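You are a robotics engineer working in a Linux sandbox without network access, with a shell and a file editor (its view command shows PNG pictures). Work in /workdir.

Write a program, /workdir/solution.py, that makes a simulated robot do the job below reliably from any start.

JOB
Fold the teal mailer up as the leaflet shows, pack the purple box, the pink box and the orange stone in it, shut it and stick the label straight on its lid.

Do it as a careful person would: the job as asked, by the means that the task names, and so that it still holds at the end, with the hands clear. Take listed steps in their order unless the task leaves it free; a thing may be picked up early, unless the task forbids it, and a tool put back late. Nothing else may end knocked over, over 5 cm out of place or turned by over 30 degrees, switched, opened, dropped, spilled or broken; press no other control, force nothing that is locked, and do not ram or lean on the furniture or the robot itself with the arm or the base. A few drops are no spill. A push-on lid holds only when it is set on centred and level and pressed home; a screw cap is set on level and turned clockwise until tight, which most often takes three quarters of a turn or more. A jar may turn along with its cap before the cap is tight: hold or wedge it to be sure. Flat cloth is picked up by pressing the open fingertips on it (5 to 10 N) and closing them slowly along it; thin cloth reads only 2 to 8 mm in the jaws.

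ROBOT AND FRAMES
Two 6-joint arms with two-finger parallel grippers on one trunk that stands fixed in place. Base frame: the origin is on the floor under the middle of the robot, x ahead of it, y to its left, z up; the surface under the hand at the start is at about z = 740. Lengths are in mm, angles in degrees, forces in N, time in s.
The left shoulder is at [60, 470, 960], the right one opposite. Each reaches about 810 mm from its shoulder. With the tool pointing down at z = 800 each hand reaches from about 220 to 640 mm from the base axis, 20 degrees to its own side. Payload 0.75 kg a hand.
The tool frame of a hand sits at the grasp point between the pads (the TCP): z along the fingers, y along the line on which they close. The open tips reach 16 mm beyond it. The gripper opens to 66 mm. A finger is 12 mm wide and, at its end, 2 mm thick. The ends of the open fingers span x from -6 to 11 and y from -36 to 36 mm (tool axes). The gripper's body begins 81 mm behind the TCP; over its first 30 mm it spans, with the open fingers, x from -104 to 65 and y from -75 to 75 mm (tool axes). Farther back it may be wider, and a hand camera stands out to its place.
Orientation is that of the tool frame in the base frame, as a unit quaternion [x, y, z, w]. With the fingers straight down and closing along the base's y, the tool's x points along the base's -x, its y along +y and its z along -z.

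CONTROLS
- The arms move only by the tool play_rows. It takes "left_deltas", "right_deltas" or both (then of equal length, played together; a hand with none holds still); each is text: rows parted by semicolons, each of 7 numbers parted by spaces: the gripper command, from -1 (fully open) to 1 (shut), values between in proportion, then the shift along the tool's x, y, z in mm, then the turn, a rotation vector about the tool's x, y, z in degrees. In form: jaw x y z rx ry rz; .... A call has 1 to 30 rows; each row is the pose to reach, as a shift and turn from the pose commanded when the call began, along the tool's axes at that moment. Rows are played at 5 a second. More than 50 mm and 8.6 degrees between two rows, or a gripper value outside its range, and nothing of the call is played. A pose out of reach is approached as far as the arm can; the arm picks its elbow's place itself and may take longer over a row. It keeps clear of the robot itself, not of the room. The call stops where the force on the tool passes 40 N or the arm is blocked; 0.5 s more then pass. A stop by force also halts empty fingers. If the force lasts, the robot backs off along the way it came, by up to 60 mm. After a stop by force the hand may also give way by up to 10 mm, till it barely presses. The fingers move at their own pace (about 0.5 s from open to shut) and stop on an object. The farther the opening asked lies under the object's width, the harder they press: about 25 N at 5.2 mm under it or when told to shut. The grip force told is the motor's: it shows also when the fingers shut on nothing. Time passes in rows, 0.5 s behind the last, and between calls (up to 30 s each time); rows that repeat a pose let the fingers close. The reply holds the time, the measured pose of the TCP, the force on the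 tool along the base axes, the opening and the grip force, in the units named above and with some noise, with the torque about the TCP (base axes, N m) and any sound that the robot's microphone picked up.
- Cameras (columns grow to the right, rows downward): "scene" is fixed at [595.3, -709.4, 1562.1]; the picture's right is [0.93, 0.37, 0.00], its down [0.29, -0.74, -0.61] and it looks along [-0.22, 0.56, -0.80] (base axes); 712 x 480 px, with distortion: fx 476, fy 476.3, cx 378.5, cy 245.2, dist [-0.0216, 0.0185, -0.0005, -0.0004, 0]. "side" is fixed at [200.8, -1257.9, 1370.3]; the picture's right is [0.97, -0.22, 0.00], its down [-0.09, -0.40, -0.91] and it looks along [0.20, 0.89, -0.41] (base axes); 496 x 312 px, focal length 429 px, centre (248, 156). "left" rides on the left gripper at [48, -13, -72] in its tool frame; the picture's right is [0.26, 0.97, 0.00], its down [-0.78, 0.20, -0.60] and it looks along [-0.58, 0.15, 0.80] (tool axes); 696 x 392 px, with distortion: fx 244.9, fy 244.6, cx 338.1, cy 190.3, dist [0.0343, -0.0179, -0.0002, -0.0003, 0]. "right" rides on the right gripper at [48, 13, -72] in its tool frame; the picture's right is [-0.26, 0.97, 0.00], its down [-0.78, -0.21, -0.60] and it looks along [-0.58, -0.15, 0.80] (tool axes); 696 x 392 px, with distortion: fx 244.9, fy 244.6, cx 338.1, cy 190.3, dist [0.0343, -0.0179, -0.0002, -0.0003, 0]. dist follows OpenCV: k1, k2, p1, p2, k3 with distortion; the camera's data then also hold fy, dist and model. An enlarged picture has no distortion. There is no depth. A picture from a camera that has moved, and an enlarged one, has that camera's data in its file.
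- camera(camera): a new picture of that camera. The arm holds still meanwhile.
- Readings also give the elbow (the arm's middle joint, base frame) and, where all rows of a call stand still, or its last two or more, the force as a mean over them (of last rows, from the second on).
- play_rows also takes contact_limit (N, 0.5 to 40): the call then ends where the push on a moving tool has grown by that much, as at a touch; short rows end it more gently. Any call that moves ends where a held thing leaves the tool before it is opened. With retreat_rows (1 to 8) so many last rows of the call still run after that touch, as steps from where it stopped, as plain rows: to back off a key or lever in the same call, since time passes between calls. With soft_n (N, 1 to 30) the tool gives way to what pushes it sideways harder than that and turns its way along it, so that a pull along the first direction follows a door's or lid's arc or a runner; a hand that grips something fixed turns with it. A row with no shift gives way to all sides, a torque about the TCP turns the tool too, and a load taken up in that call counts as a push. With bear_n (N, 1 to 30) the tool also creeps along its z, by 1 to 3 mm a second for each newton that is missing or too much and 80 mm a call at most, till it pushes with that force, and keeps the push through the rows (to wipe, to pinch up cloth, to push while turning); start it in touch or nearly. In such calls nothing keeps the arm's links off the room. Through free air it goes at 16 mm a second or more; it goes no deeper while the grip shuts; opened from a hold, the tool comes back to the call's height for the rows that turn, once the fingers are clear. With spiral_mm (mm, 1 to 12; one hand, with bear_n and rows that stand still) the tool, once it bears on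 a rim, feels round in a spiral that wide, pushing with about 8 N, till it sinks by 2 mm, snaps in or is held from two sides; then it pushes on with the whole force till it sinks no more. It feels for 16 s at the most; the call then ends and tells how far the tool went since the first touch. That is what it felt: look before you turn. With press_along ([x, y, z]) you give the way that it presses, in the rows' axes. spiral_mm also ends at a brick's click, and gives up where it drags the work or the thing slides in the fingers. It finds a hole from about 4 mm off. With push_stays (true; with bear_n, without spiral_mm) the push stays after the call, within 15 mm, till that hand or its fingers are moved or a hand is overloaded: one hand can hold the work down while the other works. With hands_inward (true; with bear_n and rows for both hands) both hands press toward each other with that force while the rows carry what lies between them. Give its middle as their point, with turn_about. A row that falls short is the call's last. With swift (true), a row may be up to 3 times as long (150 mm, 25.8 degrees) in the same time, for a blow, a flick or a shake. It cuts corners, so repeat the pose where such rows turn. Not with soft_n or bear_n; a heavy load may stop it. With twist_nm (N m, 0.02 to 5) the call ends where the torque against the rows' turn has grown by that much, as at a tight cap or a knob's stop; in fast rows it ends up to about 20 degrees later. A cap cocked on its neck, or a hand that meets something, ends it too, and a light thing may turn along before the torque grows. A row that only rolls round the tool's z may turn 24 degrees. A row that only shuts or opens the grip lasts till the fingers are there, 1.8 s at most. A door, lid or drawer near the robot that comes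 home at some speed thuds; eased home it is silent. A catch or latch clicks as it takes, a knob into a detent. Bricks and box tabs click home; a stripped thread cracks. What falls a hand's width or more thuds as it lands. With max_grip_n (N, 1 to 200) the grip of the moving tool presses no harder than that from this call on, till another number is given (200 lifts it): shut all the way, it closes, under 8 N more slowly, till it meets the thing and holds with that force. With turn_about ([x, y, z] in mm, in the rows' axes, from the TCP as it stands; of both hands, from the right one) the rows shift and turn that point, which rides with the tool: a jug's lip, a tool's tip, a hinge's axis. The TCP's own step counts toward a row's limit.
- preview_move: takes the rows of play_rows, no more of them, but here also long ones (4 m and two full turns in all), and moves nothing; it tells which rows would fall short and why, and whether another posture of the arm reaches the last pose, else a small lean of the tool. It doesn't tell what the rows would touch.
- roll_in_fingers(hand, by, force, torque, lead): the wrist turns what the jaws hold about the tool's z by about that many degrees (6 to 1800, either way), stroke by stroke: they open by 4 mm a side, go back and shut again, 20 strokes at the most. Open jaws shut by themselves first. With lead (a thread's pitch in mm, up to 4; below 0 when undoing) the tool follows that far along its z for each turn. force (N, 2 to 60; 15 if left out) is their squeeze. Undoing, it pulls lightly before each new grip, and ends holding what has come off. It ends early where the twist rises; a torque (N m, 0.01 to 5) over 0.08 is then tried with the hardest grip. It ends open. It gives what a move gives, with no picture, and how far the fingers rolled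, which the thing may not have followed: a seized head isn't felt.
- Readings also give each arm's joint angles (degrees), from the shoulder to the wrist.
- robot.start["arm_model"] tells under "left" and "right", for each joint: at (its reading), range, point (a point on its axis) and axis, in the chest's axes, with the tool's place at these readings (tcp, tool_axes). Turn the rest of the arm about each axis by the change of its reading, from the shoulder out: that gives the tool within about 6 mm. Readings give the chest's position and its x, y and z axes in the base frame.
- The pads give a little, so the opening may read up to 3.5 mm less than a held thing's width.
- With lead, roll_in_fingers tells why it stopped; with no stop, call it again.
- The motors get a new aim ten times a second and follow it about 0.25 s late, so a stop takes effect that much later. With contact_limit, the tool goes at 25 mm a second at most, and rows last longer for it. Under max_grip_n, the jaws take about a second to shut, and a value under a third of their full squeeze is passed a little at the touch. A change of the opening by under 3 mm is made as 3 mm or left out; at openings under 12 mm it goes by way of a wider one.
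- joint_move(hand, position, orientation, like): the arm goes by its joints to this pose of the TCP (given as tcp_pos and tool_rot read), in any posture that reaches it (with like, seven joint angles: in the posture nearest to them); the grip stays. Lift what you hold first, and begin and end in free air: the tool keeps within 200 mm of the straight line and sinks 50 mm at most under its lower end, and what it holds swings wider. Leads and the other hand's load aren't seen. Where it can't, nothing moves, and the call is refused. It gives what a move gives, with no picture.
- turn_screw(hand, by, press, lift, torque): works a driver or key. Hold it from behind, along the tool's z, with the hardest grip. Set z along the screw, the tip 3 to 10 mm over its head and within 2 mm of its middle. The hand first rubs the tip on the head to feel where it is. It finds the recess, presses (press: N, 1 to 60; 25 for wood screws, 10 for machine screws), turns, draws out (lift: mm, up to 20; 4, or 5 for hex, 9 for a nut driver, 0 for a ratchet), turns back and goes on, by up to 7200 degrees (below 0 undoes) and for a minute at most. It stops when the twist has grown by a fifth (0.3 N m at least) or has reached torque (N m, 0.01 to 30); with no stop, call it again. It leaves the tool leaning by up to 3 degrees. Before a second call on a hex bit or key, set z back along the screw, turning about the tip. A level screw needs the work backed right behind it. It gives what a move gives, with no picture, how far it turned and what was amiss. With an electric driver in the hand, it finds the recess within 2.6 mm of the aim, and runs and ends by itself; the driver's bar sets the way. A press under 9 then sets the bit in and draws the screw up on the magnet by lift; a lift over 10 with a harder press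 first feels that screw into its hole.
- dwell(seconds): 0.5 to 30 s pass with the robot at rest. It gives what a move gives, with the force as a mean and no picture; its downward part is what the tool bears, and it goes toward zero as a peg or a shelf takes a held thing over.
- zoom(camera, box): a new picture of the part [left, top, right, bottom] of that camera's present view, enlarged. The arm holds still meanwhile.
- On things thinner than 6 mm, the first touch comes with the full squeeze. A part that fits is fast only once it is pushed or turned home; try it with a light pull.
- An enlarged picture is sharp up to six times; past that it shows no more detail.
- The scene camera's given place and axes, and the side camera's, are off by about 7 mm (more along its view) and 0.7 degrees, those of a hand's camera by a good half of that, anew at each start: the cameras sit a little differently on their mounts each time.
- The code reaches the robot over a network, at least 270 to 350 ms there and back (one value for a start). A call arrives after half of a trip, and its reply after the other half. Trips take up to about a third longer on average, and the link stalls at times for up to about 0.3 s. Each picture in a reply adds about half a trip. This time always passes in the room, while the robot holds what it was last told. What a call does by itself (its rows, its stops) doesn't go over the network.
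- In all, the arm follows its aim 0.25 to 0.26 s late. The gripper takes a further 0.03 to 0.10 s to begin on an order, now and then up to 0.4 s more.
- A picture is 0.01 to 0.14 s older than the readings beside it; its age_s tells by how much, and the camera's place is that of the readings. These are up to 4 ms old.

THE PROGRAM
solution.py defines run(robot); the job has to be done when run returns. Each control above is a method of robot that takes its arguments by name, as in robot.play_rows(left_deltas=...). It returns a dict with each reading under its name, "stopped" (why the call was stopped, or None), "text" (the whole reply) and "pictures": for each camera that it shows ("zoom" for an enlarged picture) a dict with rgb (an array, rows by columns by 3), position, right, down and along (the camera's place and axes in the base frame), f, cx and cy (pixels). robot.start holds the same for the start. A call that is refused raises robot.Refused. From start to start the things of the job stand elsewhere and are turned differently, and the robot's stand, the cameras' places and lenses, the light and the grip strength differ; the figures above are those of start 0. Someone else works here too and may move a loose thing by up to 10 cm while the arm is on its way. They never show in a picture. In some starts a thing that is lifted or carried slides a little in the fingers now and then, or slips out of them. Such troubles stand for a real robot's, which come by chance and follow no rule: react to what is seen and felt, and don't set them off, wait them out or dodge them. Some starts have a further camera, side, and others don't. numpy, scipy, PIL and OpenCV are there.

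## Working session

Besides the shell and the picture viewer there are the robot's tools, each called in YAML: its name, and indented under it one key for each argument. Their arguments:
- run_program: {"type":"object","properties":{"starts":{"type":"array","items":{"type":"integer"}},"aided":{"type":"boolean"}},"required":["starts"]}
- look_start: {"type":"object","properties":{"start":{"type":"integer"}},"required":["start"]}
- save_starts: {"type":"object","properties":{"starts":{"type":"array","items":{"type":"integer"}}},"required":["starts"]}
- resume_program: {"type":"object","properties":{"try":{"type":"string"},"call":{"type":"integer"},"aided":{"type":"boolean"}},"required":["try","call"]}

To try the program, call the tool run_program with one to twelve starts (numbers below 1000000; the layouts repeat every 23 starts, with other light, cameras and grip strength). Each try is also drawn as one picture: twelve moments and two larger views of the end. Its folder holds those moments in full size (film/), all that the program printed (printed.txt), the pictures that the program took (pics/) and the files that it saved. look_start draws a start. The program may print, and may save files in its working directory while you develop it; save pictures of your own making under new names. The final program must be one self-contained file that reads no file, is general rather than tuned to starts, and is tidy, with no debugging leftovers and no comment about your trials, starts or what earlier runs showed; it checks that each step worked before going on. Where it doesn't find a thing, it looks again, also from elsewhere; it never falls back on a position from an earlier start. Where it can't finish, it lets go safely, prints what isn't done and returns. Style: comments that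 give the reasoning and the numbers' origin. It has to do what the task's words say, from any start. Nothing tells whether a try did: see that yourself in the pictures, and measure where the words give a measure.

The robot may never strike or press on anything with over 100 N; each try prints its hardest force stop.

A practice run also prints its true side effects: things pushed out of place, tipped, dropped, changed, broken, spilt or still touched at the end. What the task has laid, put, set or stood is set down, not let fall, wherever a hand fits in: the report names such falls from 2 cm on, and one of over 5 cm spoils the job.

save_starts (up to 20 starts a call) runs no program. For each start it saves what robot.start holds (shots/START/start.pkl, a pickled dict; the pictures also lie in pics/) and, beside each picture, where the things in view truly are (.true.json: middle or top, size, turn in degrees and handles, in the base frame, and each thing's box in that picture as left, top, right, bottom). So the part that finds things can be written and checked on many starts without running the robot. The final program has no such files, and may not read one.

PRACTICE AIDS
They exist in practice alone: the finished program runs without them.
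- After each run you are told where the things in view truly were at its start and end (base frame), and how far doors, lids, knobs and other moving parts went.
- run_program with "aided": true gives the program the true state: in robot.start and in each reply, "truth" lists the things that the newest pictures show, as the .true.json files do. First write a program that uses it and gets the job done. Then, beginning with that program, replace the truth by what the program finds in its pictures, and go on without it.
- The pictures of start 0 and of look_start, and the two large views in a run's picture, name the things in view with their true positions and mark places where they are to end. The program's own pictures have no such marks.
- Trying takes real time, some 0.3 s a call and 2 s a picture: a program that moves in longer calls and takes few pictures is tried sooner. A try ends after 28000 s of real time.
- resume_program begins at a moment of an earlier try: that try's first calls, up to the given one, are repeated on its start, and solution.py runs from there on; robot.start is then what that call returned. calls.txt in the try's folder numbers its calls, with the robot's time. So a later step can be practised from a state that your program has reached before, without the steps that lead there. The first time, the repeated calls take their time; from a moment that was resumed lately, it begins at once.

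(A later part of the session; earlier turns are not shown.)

```bash
cd /workdir && cat src/f_goods.py src/g_carry.py
```

```text
# ---------------------------------------------------------------- moving the goods

WORKPLACE = Mailer(385, 30, -90)         # where both arms reach all parts of the blank best
GRIPS = {"orange stone": 20, "pink box": 10, "purple box": 10}       # N; the boxes are light cartons


def side_of(thing):
    return SIDES[int(thing.middle[1] < 0)]


def carry_ways(thing, berth, mailer):
    """Ways to take a thing across its width and lay it in its berth, tipped a little away from the lid if need be."""
    length, width, height = thing.size
    for slant, lean, roll, along in itertools.product((0, -10, 10, -20, 20, -30, 30), (0, -8, 8), (0, 180), (0, -0.2, 0.2)):
        grip = leaning(vec(0, 1, 0), lean, slant, roll)
        spot = vec(along * length, 0, 5.5 + low_corner(grip, width / 2) - height / 2)
        for spare, end, tip in itertools.product((26, 14), (0, 180), (0, 14)):
            take = (thing.middle + thing.axes @ spot, thing.axes @ grip, jaw_for(width + spare))
            Q = turned(mailer.axes[:, 0] * tip) @ berth.axes @ about_z(end)
            lay = (berth.middle + UP * (np.abs(Q[2]) @ thing.size - height) / 2 + Q @ spot, Q @ grip, jaw_for(width + 6))
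            cost = abs(slant) / 8 + 2.5 * abs(lean) + 25 * abs(along) + (26 - spare) / 3 + tip / 3
            yield cost, [raised(take, 70), take, backed(lay, 78), lay]


class Porter(Surveyor):
    def on_table(self, points):
        """How far the points stay from the table's edges."""
        near, far = self.table
        return min((points[..., :2] - near).min(), (far - points[..., :2]).min())

    def recognise(self, view, name):
        """Note where this picture shows one of the goods, near its last place. Returns how far it was off, or None."""
        old = self.things[name]
        thing, score = find_goods([view], name, region(old.middle, 130), old.middle[2] - old.size[2] / 2)
        if score > FOUND:
            self.things[name] = thing
            return np.linalg.norm(thing.middle - old.middle) + abs(wrap(thing.yaw - old.yaw, 180))

    def spot(self, name):
        """Look at one of the goods from near by, and all over the table if it has gone from there."""
        middle, side = self.things[name].middle, side_of(self.things[name])
        self.park(other_side(side))
        if self.recognise(self.peer(side, middle, 260, 15), name) is None:
            thing, score = find_goods(self.overlook(420), name)
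            if score < FOUND:
                raise Trouble(f"the {name} is nowhere to be seen")
            self.things[name] = thing

    def plan_shift(self, name, berth, start=None):
        return self.either(carry_ways(start or self.things[name], berth, self.mailer), [name], wanted=10)

    def shift(self, name, berth):
        """Pick one of the goods up and set it down in the berth."""
        # It may be moved while the hand is on its way, so the last look is from right above it.
        for _ in range(5):
            _, side, stations = self.plan_shift(name, berth)
            if stations is None:
                self.shove(name)
                continue
            self.approach(side, stations)
            off = self.recognise(self.look(side), name)
            if off is None:
                self.spot(name)
            elif off < 12:
                break
        else:
            raise Trouble(f"the hands get no hold of the {name}")
        arm, thing = self.arms[side], self.things[name]
        ways = [(cost + np.linalg.norm(turn_of(way[1][1].T @ stations[1][1])) / 4, way) for cost, way in carry_ways(thing, berth, self.mailer)]
        above, take, over, lay = self.best(side, ways, self.around(side, [name], others=[]), 10)[1] or stations
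        self.travel(side, above)
        self.go(side, [raised(take, 24)], settle=True)
        self.go(side, [take], step=8)
        self.go(side, [take[:2] + (SHUT,)] * 6, max_grip_n=GRIPS[name])
        if not 10 < arm.opening < thing.size[1] + 8:
            raise Trouble(f"the {name} is not in the jaws")
        self.load = block((thing.middle - take[0]) @ take[1], take[1].T @ thing.axes, thing.size)
        del self.things[name]
        try:
            self.go(side, [raised(take[:2] + (SHUT,), 70)], step=15)
            self.travel(side, over[:2] + (SHUT,))
            self.go(side, [backed(lay, 25, SHUT)], step=15, settle=True)
            if arm.opening < 10:
                raise Trouble(f"the {name} has slipped out of the jaws")
        except Trouble:
            self.things[name] = Thing((*arm.tip()[0][:2], TABLE + thing.size[2] / 2), thing.yaw, thing.size)
            raise
        self.load, self.things[name] = None, berth
        self.go(side, [lay[:2], arm.pushing(lay[:2], -2 * UP)], step=6, free=False)
        self.go(side, [lay] * 3 + [over], step=15, max_grip_n=200)

    def room_round(self, name, thing):
        """The gap, seen from above, between a thing at this place and all else."""
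        points = np.vstack([other.solid.points for n, other in self.things.items() if n != name] + [card_points(self.mailer)])
        return min(thing.gap(points), thing.solid.points[:, 0].min() - 175)

    def shove_ways(self, name):
        """Ways to push a thing out of a tight spot with two fingertips, towards the middle of the table."""
        thing, middle = self.things[name], WORKPLACE.at(0, 0, 0)
        for k, s, distance in itertools.product((0, 1), (1, -1), range(40, 200, 30)):
            way = s * thing.axes[:, k]
            rooms = [self.room_round(name, Thing(thing.middle + way * d, thing.yaw, thing.size)) for d in range(10, distance + 1, 10)]
            gain = np.linalg.norm(thing.middle - middle) - np.linalg.norm(thing.middle + way * distance - middle)
            if gain > -15 and min(rooms) > min(0, self.room_round(name, thing) - 4) and self.on_table(thing.middle + way * distance) > 30:
                for slant, lean, roll in itertools.product((0, -15, 15, -30, 30), (0, -8, 8), (0, 90, 180, 270)):
                    R = leaning(cross(UP, way), lean, slant, roll)
                    start = thing.middle - way * (thing.size[k] / 2 + 14) + UP * (5 + low_corner(R, 10) - thing.size[2] / 2)
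                    shifts = (70 * UP, 0, way * (distance + 9), way * distance, way * distance + 70 * UP)
                    yield (abs(slant) / 8 + abs(lean) / 2 + distance / 10 - gain / 5 - 2 * min(rooms[-1], 60),
                           [(start + shift, R, SHUT if roll % 180 else jaw_for(16)) for shift in shifts])

    def shove(self, name):
        _, side, stations = self.either(self.shove_ways(name), [name], wanted=10)
        if stations is None:
            raise Trouble(f"the hands have no room at the {name}")
        self.approach(side, stations)
        self.go(side, stations[1:], step=12, free=False)
        thing = self.things[name]
        self.things[name] = Thing(thing.middle + stations[3][0] - stations[1][0], thing.yaw, thing.size)
        self.spot(name)

    def put_aside(self, name, points, onward=None):
        """Move one of the goods clear of these points and of all later work, to where it can be taken on to its onward berth."""
        self.spot(name)
        for _ in range(3):
            _, side, stations = self.plan_shift(name, self.things[name])
            if stations:
                break
            self.shove(name)
        thing, (near, far), workplace, berths = self.things[name], self.table, card_points(WORKPLACE), []
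        for x, y, yaw in itertools.product(np.arange(near[0] + 35, 680, 25), np.arange(near[1] + 30, far[1] - 29, 25), (0, 90)):
            berth = Thing((x, y, thing.middle[2]), yaw, thing.size)
            within_reach = any(np.linalg.norm(berth.middle - self.arms[s].points[1]) < 660 for s in {side, side_of(thing)})
            if within_reach and berth.gap(points) > 30 and self.on_table(berth.solid.points) > 10 and self.room_round(name, berth) > 20:
                merit = min(berth.gap(workplace), 100) + 2 * min(self.room_round(name, berth), 50) + min(self.on_table(berth.solid.points), 30)
                berths.append((np.linalg.norm(berth.middle - thing.middle) / 10 - merit, berth))
        # A hold that is tight where the thing lies is so for every berth.
        enough = self.plan_shift(name, thing)[0] + 15
        for _, berth in sorted(berths, key=lambda b: b[0])[:100]:
            if self.plan_shift(name, berth)[0] < enough and self.plan_shift(name, onward or berth, berth)[0] < (40 if onward else 10):
                return self.shift(name, berth)
        raise Trouble(f"there is no room to put the {name} aside")

    def fetch(self):
        """Bring goods out of tight spots, as the upright lid will make them harder still to get at."""
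        for name in GOODS:
            if self.plan_shift(name, self.things[name])[0] > 12:
                self.put_aside(name, card_points(self.mailer))

    def clear(self, points):
        """Put aside the goods that lie on the table within 20 mm of these points."""
        points = points[points[:, 2] < TABLE + 45]
        for name in GOODS:
            if len(points) and name in self.things and self.things[name].gap(points) < 20:
                self.put_aside(name, points)


# ---------------------------------------------------------------- holding and moving the mailer

TAGS = {"L": -1, "R": 1}
TAG_OF = {"left": "L", "right": "R"}
PIVOT = vec(0, 55, 0)        # the middle of the flat blank


def side_panels(tag):
    """All that makes up a finished side wall."""
    return branch("outer " + tag) + ["front ear " + tag, "back ear " + tag]


def carried(station, name, before, after):
    """The station of a hand that holds this panel, once the mailer has moved or folded."""
    (R, t), (Q, u) = before.frames()[name], after.frames()[name]
    return u + Q @ R.T @ (station[0] - t), Q @ R.T @ station[1], SHUT


def pinch_ways(mailer, name):
    """Ways to take an upright panel from above, 18 mm under its top edge, with the pads in its plane."""
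    Q = mailer.frames()[name][0]
    normal, down = Q[:, 2], -Q @ PANELS[name][2]
    spots = [(x, -92) for x in (-60, -28, 28, 60)] if name == "front" else [(TAGS[name[-1]] * 122, 80)]
    for spot, slant, roll in itertools.product(spots, (0, -15, 15, -30, 30), (0, 180)):
        station = (mailer.on(name, *spot), turned(normal * slant) @ tool_axes(down, normal) @ about_z(roll), jaw_for(40))
        yield abs(slant) / 8, [backed(station, 55), station]


def wall_ways(mailer, tag):
    """Ways to take a finished side wall from above."""
    s = TAGS[tag]
    for along, slant, roll in itertools.product((-10, -25), (16, 8, 24), (0, 180)):
        station = (mailer.at(s * 90, along, 36), leaning(s * mailer.axes[:, 0], 0, s * slant, roll), jaw_for(40))
        yield abs(slant - 16) / 4 + abs(along) / 10, [backed(station, 55), station]


def handles(mailer):
    """What the mailer can be pulled along by: the panels that the hand touches there, and the ways to take hold."""
    if mailer.angles["lid"] > 45:
        return []
    walls = [(side_panels(tag), wall_ways(mailer, tag)) for tag in TAGS if mailer.angles["inner " + tag] > 75]
    return walls or [([name], pinch_ways(mailer, name)) for name in ("front", "back ear L", "back ear R") if mailer.angles[name] > 60]


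def routes(start, goal):
    """Ways to slide the mailer, shortest first: straight, or by way of a spot where it turns. Yields the mailer at every 15 mm."""
    first, last, turn = start.at(*PIVOT)[:2], goal.at(*PIVOT)[:2], wrap(goal.yaw - start.yaw)
    found = []
    for swing in (turn, turn - 360 * np.sign(turn)):
        found.append([(*first, 0), (*last, swing)])
        for x, y, early, late in itertools.product(range(380, 540, 30), range(-120, 300, 30), (0, 0.3), (1, 0.7)):
            found.append([(*first, 0), (x, y, early * swing), (x, y, late * swing), (*last, swing)])

    def lengths(corners):
        return np.linalg.norm(np.diff(corners, axis=0) * (1, 1, 3), axis=1)      # a degree moves the blank's rim by some 3 mm

    for corners in sorted(found, key=lambda corners: lengths(corners).sum()):
        marks = np.r_[0, np.cumsum(lengths(corners) + 1e-6)]
        places = np.column_stack([np.interp(np.linspace(0, marks[-1], int(marks[-1] / 15) + 2), marks, c) for c in np.transpose(corners)])
        yield [start.copy(x=x - dx, y=y - dy, yaw=start.yaw + swing) for x, y, swing in places for dx, dy, _ in [about_z(start.yaw + swing) @ PIVOT]]


class Mover(Porter):
    def take_hold(self, side, above, station, thickest=6):
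        """Pinch card. One layer reads about 2 mm in the jaws, a finished side wall 9."""
        self.travel(side, above)
        self.go(side, [station], step=15, settle=True)
        self.go(side, [station[:2] + (SHUT,)] * 4, max_grip_n=200)
        if not 1.0 < self.arms[side].opening < thickest:
            raise Trouble(f"the {side} hand has not got hold of the card")

    def bear_down(self, side, force):
        """The arms give 4 mm for each newton sideways, so a hand holds the mailer by pressing it on the table."""
        arm = self.arms[side]
        self.go(side, [arm.pushing(arm.tip() + (arm.jaw,), -force * UP)], step=5, free=False)

    def let_go(self, side, distance=55):
        station = self.arms[side].tip() + (SHUT,)
        self.go(side, [station] + [backed(station, 0, jaw_for(40))] * 2 + [backed(station, distance, jaw_for(40))], step=20)

    def press(self, side, stations, force=-15 * UP):
        above, station = stations
        self.travel(side, above)
        self.go(side, [raised(station, 8)])
        self.go(side, [station, self.arms[side].pushing(station, force)], step=4, free=False)

    def lift_off(self, side):
        tip, R = self.arms[side].tip()
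        self.go(side, [(tip, R), (tip + UP * 80, R)], free=False)

    def leeway(self, mailer):
        """How far the mailer stays from what must not be moved, and from tipping off the table."""
        points = card_points(mailer)
        fixed = [thing.solid.distance(points).min() for name, thing in self.things.items() if name not in GOODS]
        return min(plate_distance(points), self.on_table(mailer.at(0, 30, 0)) - 50, *fixed)

    def route(self, goal):
        ends = min(self.leeway(self.mailer), self.leeway(goal)) - 3
        for wanted in (min(25, ends), min(10, ends)):
            for route in routes(self.mailer, goal):
                if all(self.leeway(mailer) > wanted for mailer in some(route, 7) + route):
                    return route
        raise Trouble("there is no room to move the mailer")

    def plan_leg(self, side, route):
        """The hold with which this hand gets the mailer farthest along the route."""
        start, ways = route[0], []
        for touched, holds in handles(start):
            for cost, (above, grip) in self.rank(side, holds, self.around(side, [*touched, *GOODS], others=[]), 20):
                path = [(mailer.at(*start.local(grip[0])), about_z(mailer.yaw - start.yaw) @ grip[1], SHUT) for mailer in route[1:]]
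                ways += [(cost + 8 * (len(path) - end) + 30 * (end < len(path)), [above, grip] + path[:end]) for end in range(1, len(path) + 1)]
        cost, stations = self.best(side, ways, self.around(side, [*PANELS, *GOODS], others=[]))
        return cost, side, stations

    def carry(self, goal):
        """Slide the mailer to the goal, changing hands as often as the wrists need."""
        for _ in range(6):
            route = self.route(goal)
            _, side, stations = cheapest(self.plan_leg(side, route) for side in SIDES)
            if stations is None:
                raise Trouble("the hands get no hold of the mailer")
            self.clear(np.vstack([card_points(mailer) for mailer in route]))
            above, grip, *path = stations
            self.approach(side, stations)
            self.take_hold(side, above, grip, 12)
            self.go(side, [raised(station[:2], 6) for station in [grip] + path] + path[-1:], step=15, turn=5, free=False)
            self.mailer = route[len(path)]
            self.let_go(side)
            self.locate()
            if np.hypot(goal.x - self.mailer.x, goal.y - self.mailer.y) + 3 * abs(wrap(goal.yaw - self.mailer.yaw)) < 20:
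                return
        raise Trouble("the mailer does not get to where it is wanted")

    def better_place(self, plan, cost):
        """A place where the plan costs so much less than here that the move is worth it, or None."""
        places = []
        for x, y, yaw in itertools.product((355, 380, 405, 430), range(-90, 240, 30), (-78, -90, -102)):
            place = self.mailer.copy(x=x, y=y, yaw=yaw)
            leeway = self.leeway(place)
            if leeway > 10 and self.on_table(card_points(place, ["floor"])) > 5:
                # Off the middle, the farther arm reaches best when the lid is turned a little its way.
                places.append((abs(x - WORKPLACE.x) / 5 + abs(y - WORKPLACE.y) / 12 + abs(yaw + 90 + y / 15) / 1.2 + max(0, 60 - leeway) / 3, place))
        found = []
        for prior, place in sorted(places, key=lambda p: p[0]):
            total = prior + plan(place)[0]
            if np.isfinite(total):
                found.append((total, place))
            if len(found) >= 8:
                break
        total, place = cheapest(found)[:2]
        return place if total + 15 < cost else None

    def staged(self, plan, purpose, easy=1000):
        """A plan's outcome, less its cost. Unless it is easy where the mailer lies, the mailer is first slid to a better place."""
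        found = plan(self.mailer)
        goal = self.better_place(plan, found[0]) if found[0] > easy and handles(self.mailer) else None
        if goal:
            self.carry(goal)
            found = plan(self.mailer)
        if np.isinf(found[0]):
            raise Trouble(f"the hands have no room to {purpose}")
        return found[1:]
```

```bash
cd /workdir && sed -n 1,230p src/h_fold.py
```

```text
# ---------------------------------------------------------------- folding the tray

# How far each crease is bent so that it springs back to where it is wanted: the front wall and the
# ears nearly upright, the sides half way up, the wings just past square.
PEAKS = {"front": 142, "front ear": 160, "back ear": 164, "outer": 82, "wing": 172}


def peak_of(name):
    return PEAKS.get(name) or PEAKS[name[:-2]]


def rest_after(peak):
    """The angle that a crease springs back to, as measured on the ears and walls."""
    return 0.56 * (peak - 6.5)


def swung(mailer, name):
    """The mailer at some moments while this crease is bent."""
    return [mailer.folded({name: a}) for a in np.linspace(mailer.angles[name], peak_of(name), 8)]


def all_points(stations):
    return np.vstack([np.vstack(hand_points(station)) for station in stations])


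class Edge:
    """A free edge of the flat blank: the panel that folds, a point of its crease, the way out, and how far the edge is."""

    def __init__(self, mailer, name, along):
        _, crease, out, _ = PANELS[name]
        self.aside = abs(along) * (name == "front")
        self.length = {"front": 57.4, "outer": 121.9}.get(name.split(" ")[0], 49.5)
        self.width = 182 if name == "front" else 54
        self.start = max(mailer.angles[name], np.degrees(13 / self.length))      # where a finger fits under it
        self.crease, self.out = mailer.at(*(crease + along * np.abs(cross(out, UP)))), mailer.axes @ out

    def way(self, angle):
        return self.out * cosd(angle) + UP * sind(angle)

    def at(self, radius, angle, off=0.0):
        """A point off the panel's outer face."""
        return self.crease + UP * CARD / 2 + radius * self.way(angle) + (CARD / 2 + off) * self.way(angle - 90)


def edges(mailer, name):
    """Places to work on a panel's edge: the middle of an ear's straight end, both sides of the front wall's notch."""
    return [Edge(mailer, name, along) for along in ((-65, -42, -20, 20, 42, 65) if name == "front" else (75,) if "ear" in name else (-25, 0, 25))]


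def rake_stations(edge, slant, roll, tilt):
    def grip(opening, rise):
        """The outer tip on the table just beyond the edge, and the inner one this far above the card."""
        R = leaning(edge.out, np.degrees(np.arcsin((CARD + rise) / opening)), slant, roll)
        outer = edge.at(edge.length + 4.5, 0) + UP * low_corner(R)
        return outer - R[:, 1] * np.sign(R[:, 1] @ edge.out) * opening / 2, R, jaw_for(opening)

    start, tip_up = grip(66, 0.3), turned(cross(edge.out, UP) * tilt)
    closing = [grip(66 - 3.2 * k, rise) for k, rise in enumerate((-0.5, -0.9, -1.2, -1.5, -1.7, -1.9), 1)]
    tip, R, jaw = closing[3]
    return [raised(start, 45), start] + closing + [(edge.crease + tip_up @ (tip - edge.crease), tip_up @ R, jaw)]


def sweep_stations(edge, peak, R, opening):
    outward = R[:, 1] * np.sign(R[:, 1] @ edge.out)
    finger = np.degrees(np.arctan2(-R[2, 2], -R[:, 2] @ edge.out))
    lowest = TABLE + 2 + low_corner(R)

    def station(angle):
        """The edge lies on the outer finger's pad, until the panel stands steeper than the finger and its tip takes over."""
        if angle >= finger:
            tip = edge.at(edge.length - 14, angle)
        else:
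            tip = edge.at(edge.length, angle)
            tip = tip + R[:, 2] * min((tip[2] - lowest) / -R[2, 2], np.interp(angle - edge.start, [15, 45], [11, 14]))
        return tip - outward * opening / 2, R, jaw_for(opening)

    arc = [station(a) for a in np.linspace(edge.start, peak, int(abs(peak - edge.start) * edge.length / 500) + 2)]
    outside = (arc[0][0] + 10 * edge.out,) + arc[0][1:]
    return [raised(outside, 50), outside] + arc


def sweep_ways(mailer, name):
    for edge, lean, slant, roll in itertools.product(edges(mailer, name), (30, 20), (0, -15, 15, -30, 30), (0, 180)):
        yield ((30 - lean) / 2 + abs(slant) / 5 + edge.aside / 6,
               sweep_stations(edge, peak_of(name), leaning(edge.out, lean, slant, roll), 50 if lean == 30 else 66))


def touching(mailer, name, spot, R):
    """The station at which the shut fingers, with their tips over this spot, just touch the panel's outer face."""
    Q, t = mailer.frames()[name]
    local = np.vstack([FINGER.points, FINGER.points * (1, -1, 1)]) @ R.T @ Q + (*spot, 0)
    depth = local[inside(PANELS[name][3], local[:, :2]), 2].max()
    return t + Q @ vec(*spot, -CARD / 2 - depth), R, SHUT


def ear_ways(mailer, name):
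    """Ways to push an ear of the upright front wall round with the shut fingers."""
    s = TAGS[name[-1]]
    shapes = [mailer.folded({name: a}) for a in np.linspace(mailer.angles[name] - 25, peak_of(name), 14)]
    for lean, slant, roll in itertools.product((0, 12, 24), (0, -10), range(0, 360, 45)):
        arc = [touching(shape, name, (s * 130, -80), leaning(s * mailer.axes[:, 0], lean, s * slant, roll)) for shape in shapes]
        yield lean / 3 + abs(slant) / 3, [raised(arc[0], 50)] + arc


def raise_ways(mailer, tag):
    """Ways to pinch a back ear and swing the back wall up by it, as far as the hand can lean."""
    name, start = "back ear " + tag, mailer.angles["back"]
    normal = mailer.frames()[name][0][:, 2]
    lid = card_points(mailer, branch("lid"))
    for spot, lean, roll in itertools.product(((111, 95), (120, 86)), range(-20, 31, 7), (0, 180)):
        R = tool_axes(np.cross(normal, np.cross(normal, turned(mailer.axes[:, 0] * lean) @ UP)), normal) @ about_z(roll)
        grip = (mailer.on(name, TAGS[tag] * spot[0], spot[1]), R, jaw_for(36))
        if hand_distance(grip, lid) >= 8:
            for end in {min(89, start + gain) for gain in range(30, 71, 6)}:
                arc = [carried(grip, name, mailer, mailer.folded({"back": start + f * (end - start), name: mailer.angles[name] * (1 - f) + 88 * f}))
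                       for f in np.linspace(0, 1, 9)[1:]]
                yield 2 * max(0, 48 - end) if start < 20 else 2 * (89 - end) + 40 * (end < 89), [backed(grip, 55), grip] + arc


def swung_by(mailer, stations):
    """The mailer once a hand has swung its back wall through these stations."""
    return mailer.folded({"back": mailer.angles["back"] + turn_of(stations[-1][1] @ stations[1][1].T) @ mailer.axes[:, 0]})


def roll_stations(mailer, tag, slant, lean, roll, swing):
    """The inner fingertip pushes the side up, over and down inside; the outer one comes down behind the wall.

    With a swing, the outer finger starts that far round towards the front wall. It pushes that wall upright
    just when the side's top closes over the ear, which then keeps it so."""
    s = TAGS[tag]
    out, rear = s * mailer.axes[:, 0], mailer.axes[:, 1]
    along = -25 if swing else 0

    def inner_tip(total, lean, swing, depth=0):
        """The inner pad's end and the tool's axes, with the side's end folded over by total."""
        R = leaning(out, lean, s * slant) @ about_z(s * swing)
        top = min(0.72 * total, 88)
        normal = out * cosd(total) + UP * sind(total)
        x, z = HALF_X - 7 * sind(top) - 43 * sind(total), 59.5 + 7 * cosd(top) + 43 * cosd(total)
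        reach = (4.85 + 0.35 * depth) * abs(R[:, 0] @ normal) + (2.2 + 0.39 * depth) * max(0, R[:, 1] @ normal)
        return mailer.at(s * x, along, z) + normal * (CARD / 2 + reach), R

    def station(pad, R, opening):
        return pad + R[:, 1] * opening / 2, R @ about_z(roll), jaw_for(opening)

    def to_front(pad, R):
        return station(pad, R, (mailer.local(pad)[1] + 53 + 4.85 * abs(R[:, 0] @ rear)) / -(R[:, 1] @ rear))

    def to_side(pad, R, spare):
        return station(pad, R, min(66, (95 + spare - s * mailer.local(pad)[0]) / (R[:, 1] @ out)))

    # At first the side's edge rides on the finger's back, 14 mm from its end.
    pad, R = inner_tip(0, lean, swing, 14)
    pad = pad - out * 14 * sind(lean)
    stations = [station(pad + 122 * (out * cosd(a) + UP * (sind(a) - 1)), R, 20) for a in np.linspace(mailer.angles["outer " + tag] - 6, 90, 6)]
    stations += [station(*inner_tip(total, lean, swing), opening) for total, opening in ((20, 45), (40, 66), (60, 66), (80, 66), (100, 66))]
    if swing:
        stations += [to_front(*inner_tip(total, lean, swing)) for total in (100, 115)]
        stations += [station(*inner_tip(115, lean, swing * f), 66) for f in (1, 0.67, 0.33)]
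    for total, spare in ((115, 8), (127, 1), (140, 0), (152, 0), (162, 0)):
        stations.append(to_side(*inner_tip(total, np.interp(total, [115, 162], [lean, 4]), 0), spare))
    # Rocking the shut jaws lifts the tabs over the floor, then draws them into their slots.
    stations += [(mailer.at(s * 90, along, 18), leaning(out, lean, s * slant, roll), SHUT) for lean in (4, 8, -4)]
    return [raised(stations[0], 50)] + stations


def roll_ways(mailer, tag):
    swing = 0 if any(mailer.angles["inner " + t] > 75 for t in TAGS) else 60
    for slant, lean, roll in itertools.product((16, 10, 24), (12, 4, 20), (0, 180)):
        yield abs(slant - 16) / 4 + abs(lean - 12) / 4, roll_stations(mailer, tag, slant, lean, roll, swing)


def rolled(mailer, tag):
    return mailer.folded({"front": 88, **{name: 90 for name in side_panels(tag)}})


def seat_ways(mailer, tag, along):
    s = TAGS[tag]
    for turn, slant, roll in itertools.product((90, 60, 120), (8, 16), (0, 180)):
        station = (mailer.at(s * 87.5, along, 62), leaning(s * mailer.axes[:, 0], 0, s * slant, s * turn + roll), SHUT)
        yield abs(turn - 90) / 10 + slant / 8, [raised(station, 40), station]


class Folder(Mover):
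    # ------------------------------------------------------------ creasing

    def rake_ways(self, mailer, name):
        for edge in edges(mailer, name):
            if self.on_table(edge.at(edge.length, 0)) > 14:
                for slant, roll, tilt in itertools.product((0, -10, 10, -20, 20, -30, 30), (0, 180), (38, 31)):
                    yield abs(edge.aside - 42) * (name == "front") / 20 + abs(slant) * 0.8 + (38 - tilt), rake_stations(edge, slant, roll, tilt)

    def rake(self, side, name, stations):
        """Pinch a flat panel between a fingertip at its edge and one pressing near its crease, and tip it up."""
        arm, edge = self.arms[side], edges(self.mailer, name)[0]
        _, start, *closing, end = stations
        swing = turn_of(end[1] @ closing[3][1].T)
        self.approach(side, stations)
        self.go(side, [raised(start, 7), start, arm.pushing(start, -3 * UP)], step=5, free=False)
        # The hand levels out as the jaws close, until the inner tip drags the edge against the outer one.
        # Friction alone then lifts the edge: under 10 N it slips on the pad, over that it rides off the tip.
        for station in closing:
            self.go(side, [arm.pushing(station, -19 * UP - 2.5 * edge.out)] * 2, free=False, max_grip_n=10)
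            if arm.opening > 33 * (1 - station[2]) + 0.8 and self.reply[side + "_gripper_force"] > 7:
                break
        hinge = edge.crease + edge.out * (4.5 + min(edge.length - arm.opening, 0)) + UP * CARD
        turns = [turned(unit(swing) * a) for a in np.r_[0, 0, 2, np.linspace(7, np.linalg.norm(swing), 6)]]
        path = [(hinge + Q @ (station[0] - hinge), Q @ station[1], jaw_for(arm.opening - 9)) for Q in turns]
        self.go(side, [arm.pushing(s, -19 * UP) for s in path], turn=8, free=False)
        # The inner tip comes out of the crease upright, while the outer one swings clear of the edge.
        leave = [arm.pushing(s[:2] + (OPEN,), -2 * UP) for s in path[:4:-1]]
        self.go(side, leave + [raised(backed(path[5], 0, OPEN), h) for h in (6, 50)], turn=8, free=False, max_grip_n=200)
        self.mailer = self.mailer.folded({name: rest_after(np.linalg.norm(swing) - 4.5)})
        self.locate(name)
        if self.mailer.angles[name] < 7:
            raise Trouble(f"the edge of the {name} has not come up")

    def press_ways(self, side, mailer):
        home = unit((self.arms[side].points[1] - mailer.at(0, 0, 0)) * (1, 1, 0))
        leans = [(home, 10)] + [(about_z(heading) @ home, lean) for heading in (0, -35, 35) for lean in (25, 40)]
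        for x, y, (out, lean), roll in itertools.product((-65, -35, 0, 35, 65), (-20, 31), leans, (0, 90, -90)):
            station = (mailer.at(x, y, CARD + 1), leaning(out, lean, 0, roll), SHUT)
            yield abs(lean - 25) / 5 + abs(x) / 5, [raised(station, 70), station]

    def hoisted(self, side, point):
        """The station of a hand on the front wall that tips the blank about the flap's end, so that this point rises 20 mm."""
        tip, R = self.arms[side].tip()
        hinge, Q = self.mailer.at(0, 264, 0), turned(self.mailer.axes[:, 0] * np.degrees(20 / (self.mailer.local(point)[1] - 264)))
```

```bash
cd /workdir && sed -n 231,420p src/h_fold.py; cat src/k_job.py
```

```text
        return hinge + Q @ (tip - hinge), Q @ R, SHUT

    def sweep(self, side, name, stations, holder):
        """Set a finger against a panel's edge and push it over.

        A holder on the front wall first lifts the blank, so that the finger gets under an edge that lies flat."""
        arm, edge = self.arms[side], edges(self.mailer, name)[0]
        _, outside, *arc = stations
        angles = np.linspace(edge.start, peak_of(name), len(arc))
        if holder:
            down = self.arms[holder].tip() + (SHUT,)
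            self.go(holder, [self.hoisted(holder, outside[0])], step=12, free=False)
        self.go(side, [raised(outside, 6), outside], step=15)
        arc = [arm.pushing(s, -edge.out * np.interp(a, [15, 40], [edge.width / 60, 0])) for s, a in zip(arc, angles)]
        self.go(side, arc[:1], step=4, free=False)
        if holder:
            self.go(holder, [down], step=8, free=False)
            self.bear_down(holder, 10)
        self.go(side, arc[1:], step=12, free=False)
        rest = rest_after(peak_of(name))
        back = [s for s, a in zip(arc, angles) if a > rest - 600 / edge.length][::-1]
        clear = (back[-1][0] + 22 * edge.way(rest),) + back[-1][1:]
        self.go(side, back[1:] + [clear, raised(clear, 40)], step=15)

    def push_round(self, side, name, stations, start):
        """Push a panel round along an arc that begins at this angle, and go back with it to where it comes to rest."""
        arc = stations[1:]
        self.go(side, arc[:1], step=15)
        self.go(side, arc[1:], step=10, free=False)
        back = [s for s, a in zip(arc, np.linspace(start, peak_of(name), len(arc))) if a > rest_after(peak_of(name)) - 28][::-1]
        self.go(side, back + [backed(back[-1], 50)], step=15)

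    def plan_crease(self, mailer, name):
        """One hand bends a crease. The other holds the front wall, or presses on the floor as long as that wall is down."""
        ways = list((ear_ways if "front ear" in name else sweep_ways)(mailer, name))
        held = ["front"] if name != "front" and mailer.angles["front"] > 60 else []
        return cheapest(self.pair(side, ways, branch(name), pinch_ways(mailer, "front") if held else self.press_ways(other_side(side), mailer),
                                  held, swung(mailer, name)) for side in SIDES)

    def plan_start(self, mailer, name):
        """With nothing to lift the blank by, a flat edge has to be raked up before it can be bent."""
        cost, side, stations = self.either(self.rake_ways(mailer, name), GOODS, mailer)
        return (cost + self.plan_crease(mailer.folded({name: 15}), name)[0] if stations else cost), side, stations

    def crease(self, name):
        rest = rest_after(peak_of(name))
        if self.mailer.angles[name] > rest - 10:
            return
        by_wall = name != "front" and self.mailer.angles["front"] > 60
        if not by_wall and self.mailer.angles[name] < 9:
            side, stations = self.staged(lambda mailer: self.plan_start(mailer, name), f"lift the {name}", 45)
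            self.clear(all_points(stations))
            self.rake(side, name, stations)
        side, work, hold = self.staged(lambda mailer: self.plan_crease(mailer, name), f"fold the {name}", 42 if by_wall else 1000)
        holder = other_side(side)
        self.clear(all_points(work))
        self.approach(side, work)
        if by_wall:
            self.take_hold(holder, *hold)
            # Left to itself the wall sinks back a little each time that it is held.
            self.go(holder, [carried(hold[1], "front", self.mailer, self.mailer.folded({"front": 80}))], free=False)
        else:
            # The table's friction has to take up the push, which grows with the length of the crease.
            edge = edges(self.mailer, name)[0]
            self.press(holder, hold, edge.out * edge.width / 80 - UP * (12 + edge.width / 18))
        if "front ear" in name:
            self.bear_down(holder, 10)
            self.push_round(side, name, work, self.mailer.angles[name] - 25)
        else:
            self.sweep(side, name, work, holder if by_wall else None)
        self.mailer = self.mailer.folded({name: rest})
        (self.let_go if by_wall else self.lift_off)(holder)
        self.locate(name)
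        if self.mailer.angles[name] < rest - 10:
            raise Trouble(f"the {name} has not stayed up")

    def make_handle(self):
        """Fold up the first panel. Where the front wall is out of reach, a back ear serves to pull the blank into place."""
        if not handles(self.mailer):
            cost, name = cheapest((self.plan_start(self.mailer, name)[0] + 25 * (name != "front"), name) for name in ("front", "back ear L", "back ear R"))
            if np.isinf(cost):
                raise Trouble("the hands cannot get at any edge of the blank")
            self.crease(name)

    # ------------------------------------------------------------ raising the back wall, rolling the sides

    def plan_raise(self, mailer, side, others=()):
        return self.best(side, raise_ways(mailer, TAG_OF[side]), self.around(side, [*branch("back"), *GOODS], [mailer], list(others)))

    def plan_roll(self, mailer, side, others):
        tag = TAG_OF[side]
        return self.best(side, roll_ways(mailer, tag), self.around(side, [*side_panels(tag), "front", *GOODS], [mailer], others))

    def plan_wall(self, mailer, side, ways, others):
        return self.best(side, ways, self.around(side, side_panels(TAG_OF[side]), [mailer], others))

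    def plan_tray(self, mailer, first):
        """The cost of raising the back wall, beginning with this hand, and of rolling both sides after that."""
        total, side, held = 0, first, []
        while mailer.angles["back"] < 86 or not held:
            cost, stations = self.plan_raise(mailer, side, held)
            if stations is None:
                return np.inf, first
            total, side, held, mailer = total + cost, other_side(side), stations[-1:], swung_by(mailer, stations)
        for side in (side, other_side(side)):
            total += self.plan_roll(mailer, side, held)[0]
            mailer = rolled(mailer, TAG_OF[side])
            cost, stations = self.plan_wall(mailer, side, wall_ways(mailer, TAG_OF[side]), held)
            total, held = total + cost + self.plan_wall(mailer, side, seat_ways(mailer, TAG_OF[side], -20), held)[0], (stations or [])[-1:]
        return total, first

    def raise_back(self, side):
        """Hand over hand, as no hand can lean through a right angle. Returns the hand that ends up holding the wall."""
        self.park(other_side(side))
        for turn in range(4):
            stations = self.plan_raise(self.mailer, side, [self.station(other_side(side))])[1]
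            if stations is None:
                break
            above, grip, *arc = stations
            self.take_hold(side, above, grip)
            if turn:
                self.let_go(other_side(side))
                self.park(other_side(side))
            self.go(side, [self.arms[side].pushing(s, -2 * UP) for s in arc], turn=5, free=False)
            self.mailer = swung_by(self.mailer, stations)
            upright = self.mailer.angles["back"] > 86
            if upright:
                self.bear_down(side, 8)
            self.locate(sides=[other_side(side)])
            if upright:
                return side
            side = other_side(side)
        raise Trouble("the back wall does not come upright")

    def roll(self, side):
        """Roll a side over the ears and press its tabs home, while the other hand holds the tray."""
        arm, tag, holder = self.arms[side], TAG_OF[side], [self.station(other_side(side))]
        stations = self.plan_roll(self.mailer, side, holder)[1]
        if stations is None:
            raise Trouble(f"the {side} hand has no room to roll the side")
        self.clicks = 0
        self.travel(side, stations[0])
        self.go(side, stations[1:2], step=15)
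        self.go(side, stations[2:-3], step=7, free=False)
        for station in stations[-3:]:
            self.go(side, [arm.pushing(station, -8 * UP)] * 4, turn=3, free=False, max_grip_n=200)
        if not 6 < arm.opening < 11:
            raise Trouble(f"the {side} side has not closed over the ears")
        self.let_go(side)
        self.mailer = rolled(self.mailer, tag)
        for along, force in ((-20, 20), (10, 25), (-20, 30)):
            stations = self.plan_wall(self.mailer, side, seat_ways(self.mailer, tag, along), holder)[1]
            if stations:
                above, station = stations
                self.travel(side, above)
                self.go(side, [raised(station, 8)], settle=True)
                self.go(side, [station] + [arm.pushing(station, -f * UP) for f in (force / 2, force, force)], step=5, free=False)
                self.go(side, [station, above], step=10, free=False)
            if self.clicks >= 2:
                return
        raise Trouble(f"the tabs of the {side} side have not clicked home")

    def hold_wall(self, side):
        stations = self.plan_wall(self.mailer, side, wall_ways(self.mailer, TAG_OF[side]), [self.station(other_side(side))])[1]
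        if stations is None:
            raise Trouble(f"the {side} hand has no room to hold the tray")
        self.take_hold(side, *stations, 12)
        self.bear_down(side, 10)

    def locked_sides(self):
        return [side for side in SIDES if self.mailer.angles["inner " + TAG_OF[side]] > 75]

    def build_tray(self):
        """The back wall has to be held until one side is locked over its ear."""
        if not self.locked_sides():
            first, = self.staged(lambda mailer: cheapest(self.plan_tray(mailer, side) for side in SIDES), "raise the walls", 75)
            holder = self.raise_back(first)
            self.roll(other_side(holder))
            self.hold_wall(other_side(holder))
            self.let_go(holder)
        elif len(self.locked_sides()) == 1:
            self.hold_wall(*self.locked_sides())
        else:
            return
        holder, = self.locked_sides()
        self.locate(sides=[other_side(holder)])
        self.roll(other_side(holder))
        self.let_go(holder)
        self.locate()


# ---------------------------------------------------------------- the job

class Job(Labeller):
    def plan_finish(self, mailer):
        """The cost of all the work on the lid and the label."""
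        total = 0
        for side in ("right", "left"):
            total += self.plan_wing(mailer, side)[0] if total < np.inf else 0
            mailer = mailer.folded({"wing " + TAG_OF[side]: 92})
        for plan, shape in ((lambda m: self.plan_lid(m, flap_ways), {}), (lambda m: self.plan_lid(m, shut_ways), {"flap": 52}),
                            (self.plan_label, {"lid": 88, "flap": 90})):
            total += plan(mailer.folded(shape))[0] if total < np.inf else 0
        return total,

    def place_tray(self):
        """Best is a place that suits the rest of the job too, so that the packed box need not be moved again."""
        def plan(mailer):
            cost = self.plan_packing(mailer)
            return cost + (min(self.plan_finish(mailer)[0], 220) if cost < np.inf else 0),

        self.staged(plan, "pack the box", 200)

    def steps(self):
        """What is done, how, and which creases have to be measured anew if it goes wrong."""
        steps = [("finding the things", self.survey, None),
                 ("lifting the blank's first edge", self.make_handle, ["front", "back ear L", "back ear R"])]
        steps += [(f"folding the {name}", partial(self.crease, name), [name])
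                  for name in ("front", "front ear L", "front ear R", "back ear L", "back ear R", "outer L", "outer R")]
        steps += [("fetching the goods", self.fetch, []),
                  ("raising the walls and rolling the sides", self.build_tray, ["back", *branch("outer L"), *branch("outer R")]),
                  ("placing the tray", self.place_tray, [])]
        steps += [(f"packing the {name}", partial(self.pack, name), []) for name in BERTHS]
        steps += [("placing the packed tray", partial(self.staged, self.plan_finish, "finish the box", 190), [])]
        steps += [(f"folding the lid's {side} wing", partial(self.fold_wing, side), ["wing " + TAG_OF[side]]) for side in ("right", "left")]
        return steps + [("folding the flap", self.fold_flap, ["flap"]), ("shutting the lid", self.shut, ["lid", "flap"]),
                        ("laying the label on the lid", self.lay_label, []), ("pressing the label on", self.smooth, [])]

    def withdraw(self):
        """Set down what is carried, let go, and take both hands up and aside."""
        for side, arm in self.arms.items():
            tip, R = arm.tip()
            try:
                if self.load and arm.jaw == SHUT and arm.opening > 10:
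                    self.go(side, [(vec(*tip[:2], TABLE + 6), R)], step=10, free=False, contact_limit=12)
            except Trouble:
                pass         # it has touched down
        self.load = None
        for side, arm in self.arms.items():
            here = arm.tip() + (jaw_for(arm.opening + 20 * (arm.opening > 1)),)
            try:
                if here[0][2] < TABLE + 230:
                    self.go(side, [here] * 3 + [backed(here, 50), raised(backed(here, 50), 30)], step=12, free=False, max_grip_n=200)
            except Trouble:
                pass         # it is as far back as it reaches
        for side in SIDES:
            try:
                self.park(side)
            except Trouble:
                pass         # it stays where it was stopped

    def attempt(self, words, step, creases):
        """Do a step, trying up to four times. Returns whether it has worked."""
        for count in range(4):
            try:
                if count and creases is not None:
                    self.locate(*creases)
                step()
                return True
            except (Trouble, self.robot.Refused) as trouble:
                print(f"While {words}: {trouble}.")
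                self.withdraw()
        return False


def run(robot):
    job = Job(robot)
    steps = job.steps()
    for k, step in enumerate(steps):
        if not job.attempt(*step):
            print("Not done:", "; ".join(words for words, _, _ in steps[k:]) + ".")
            return
    job.withdraw()
    print("The mailer is folded, packed, shut and labelled.")
```

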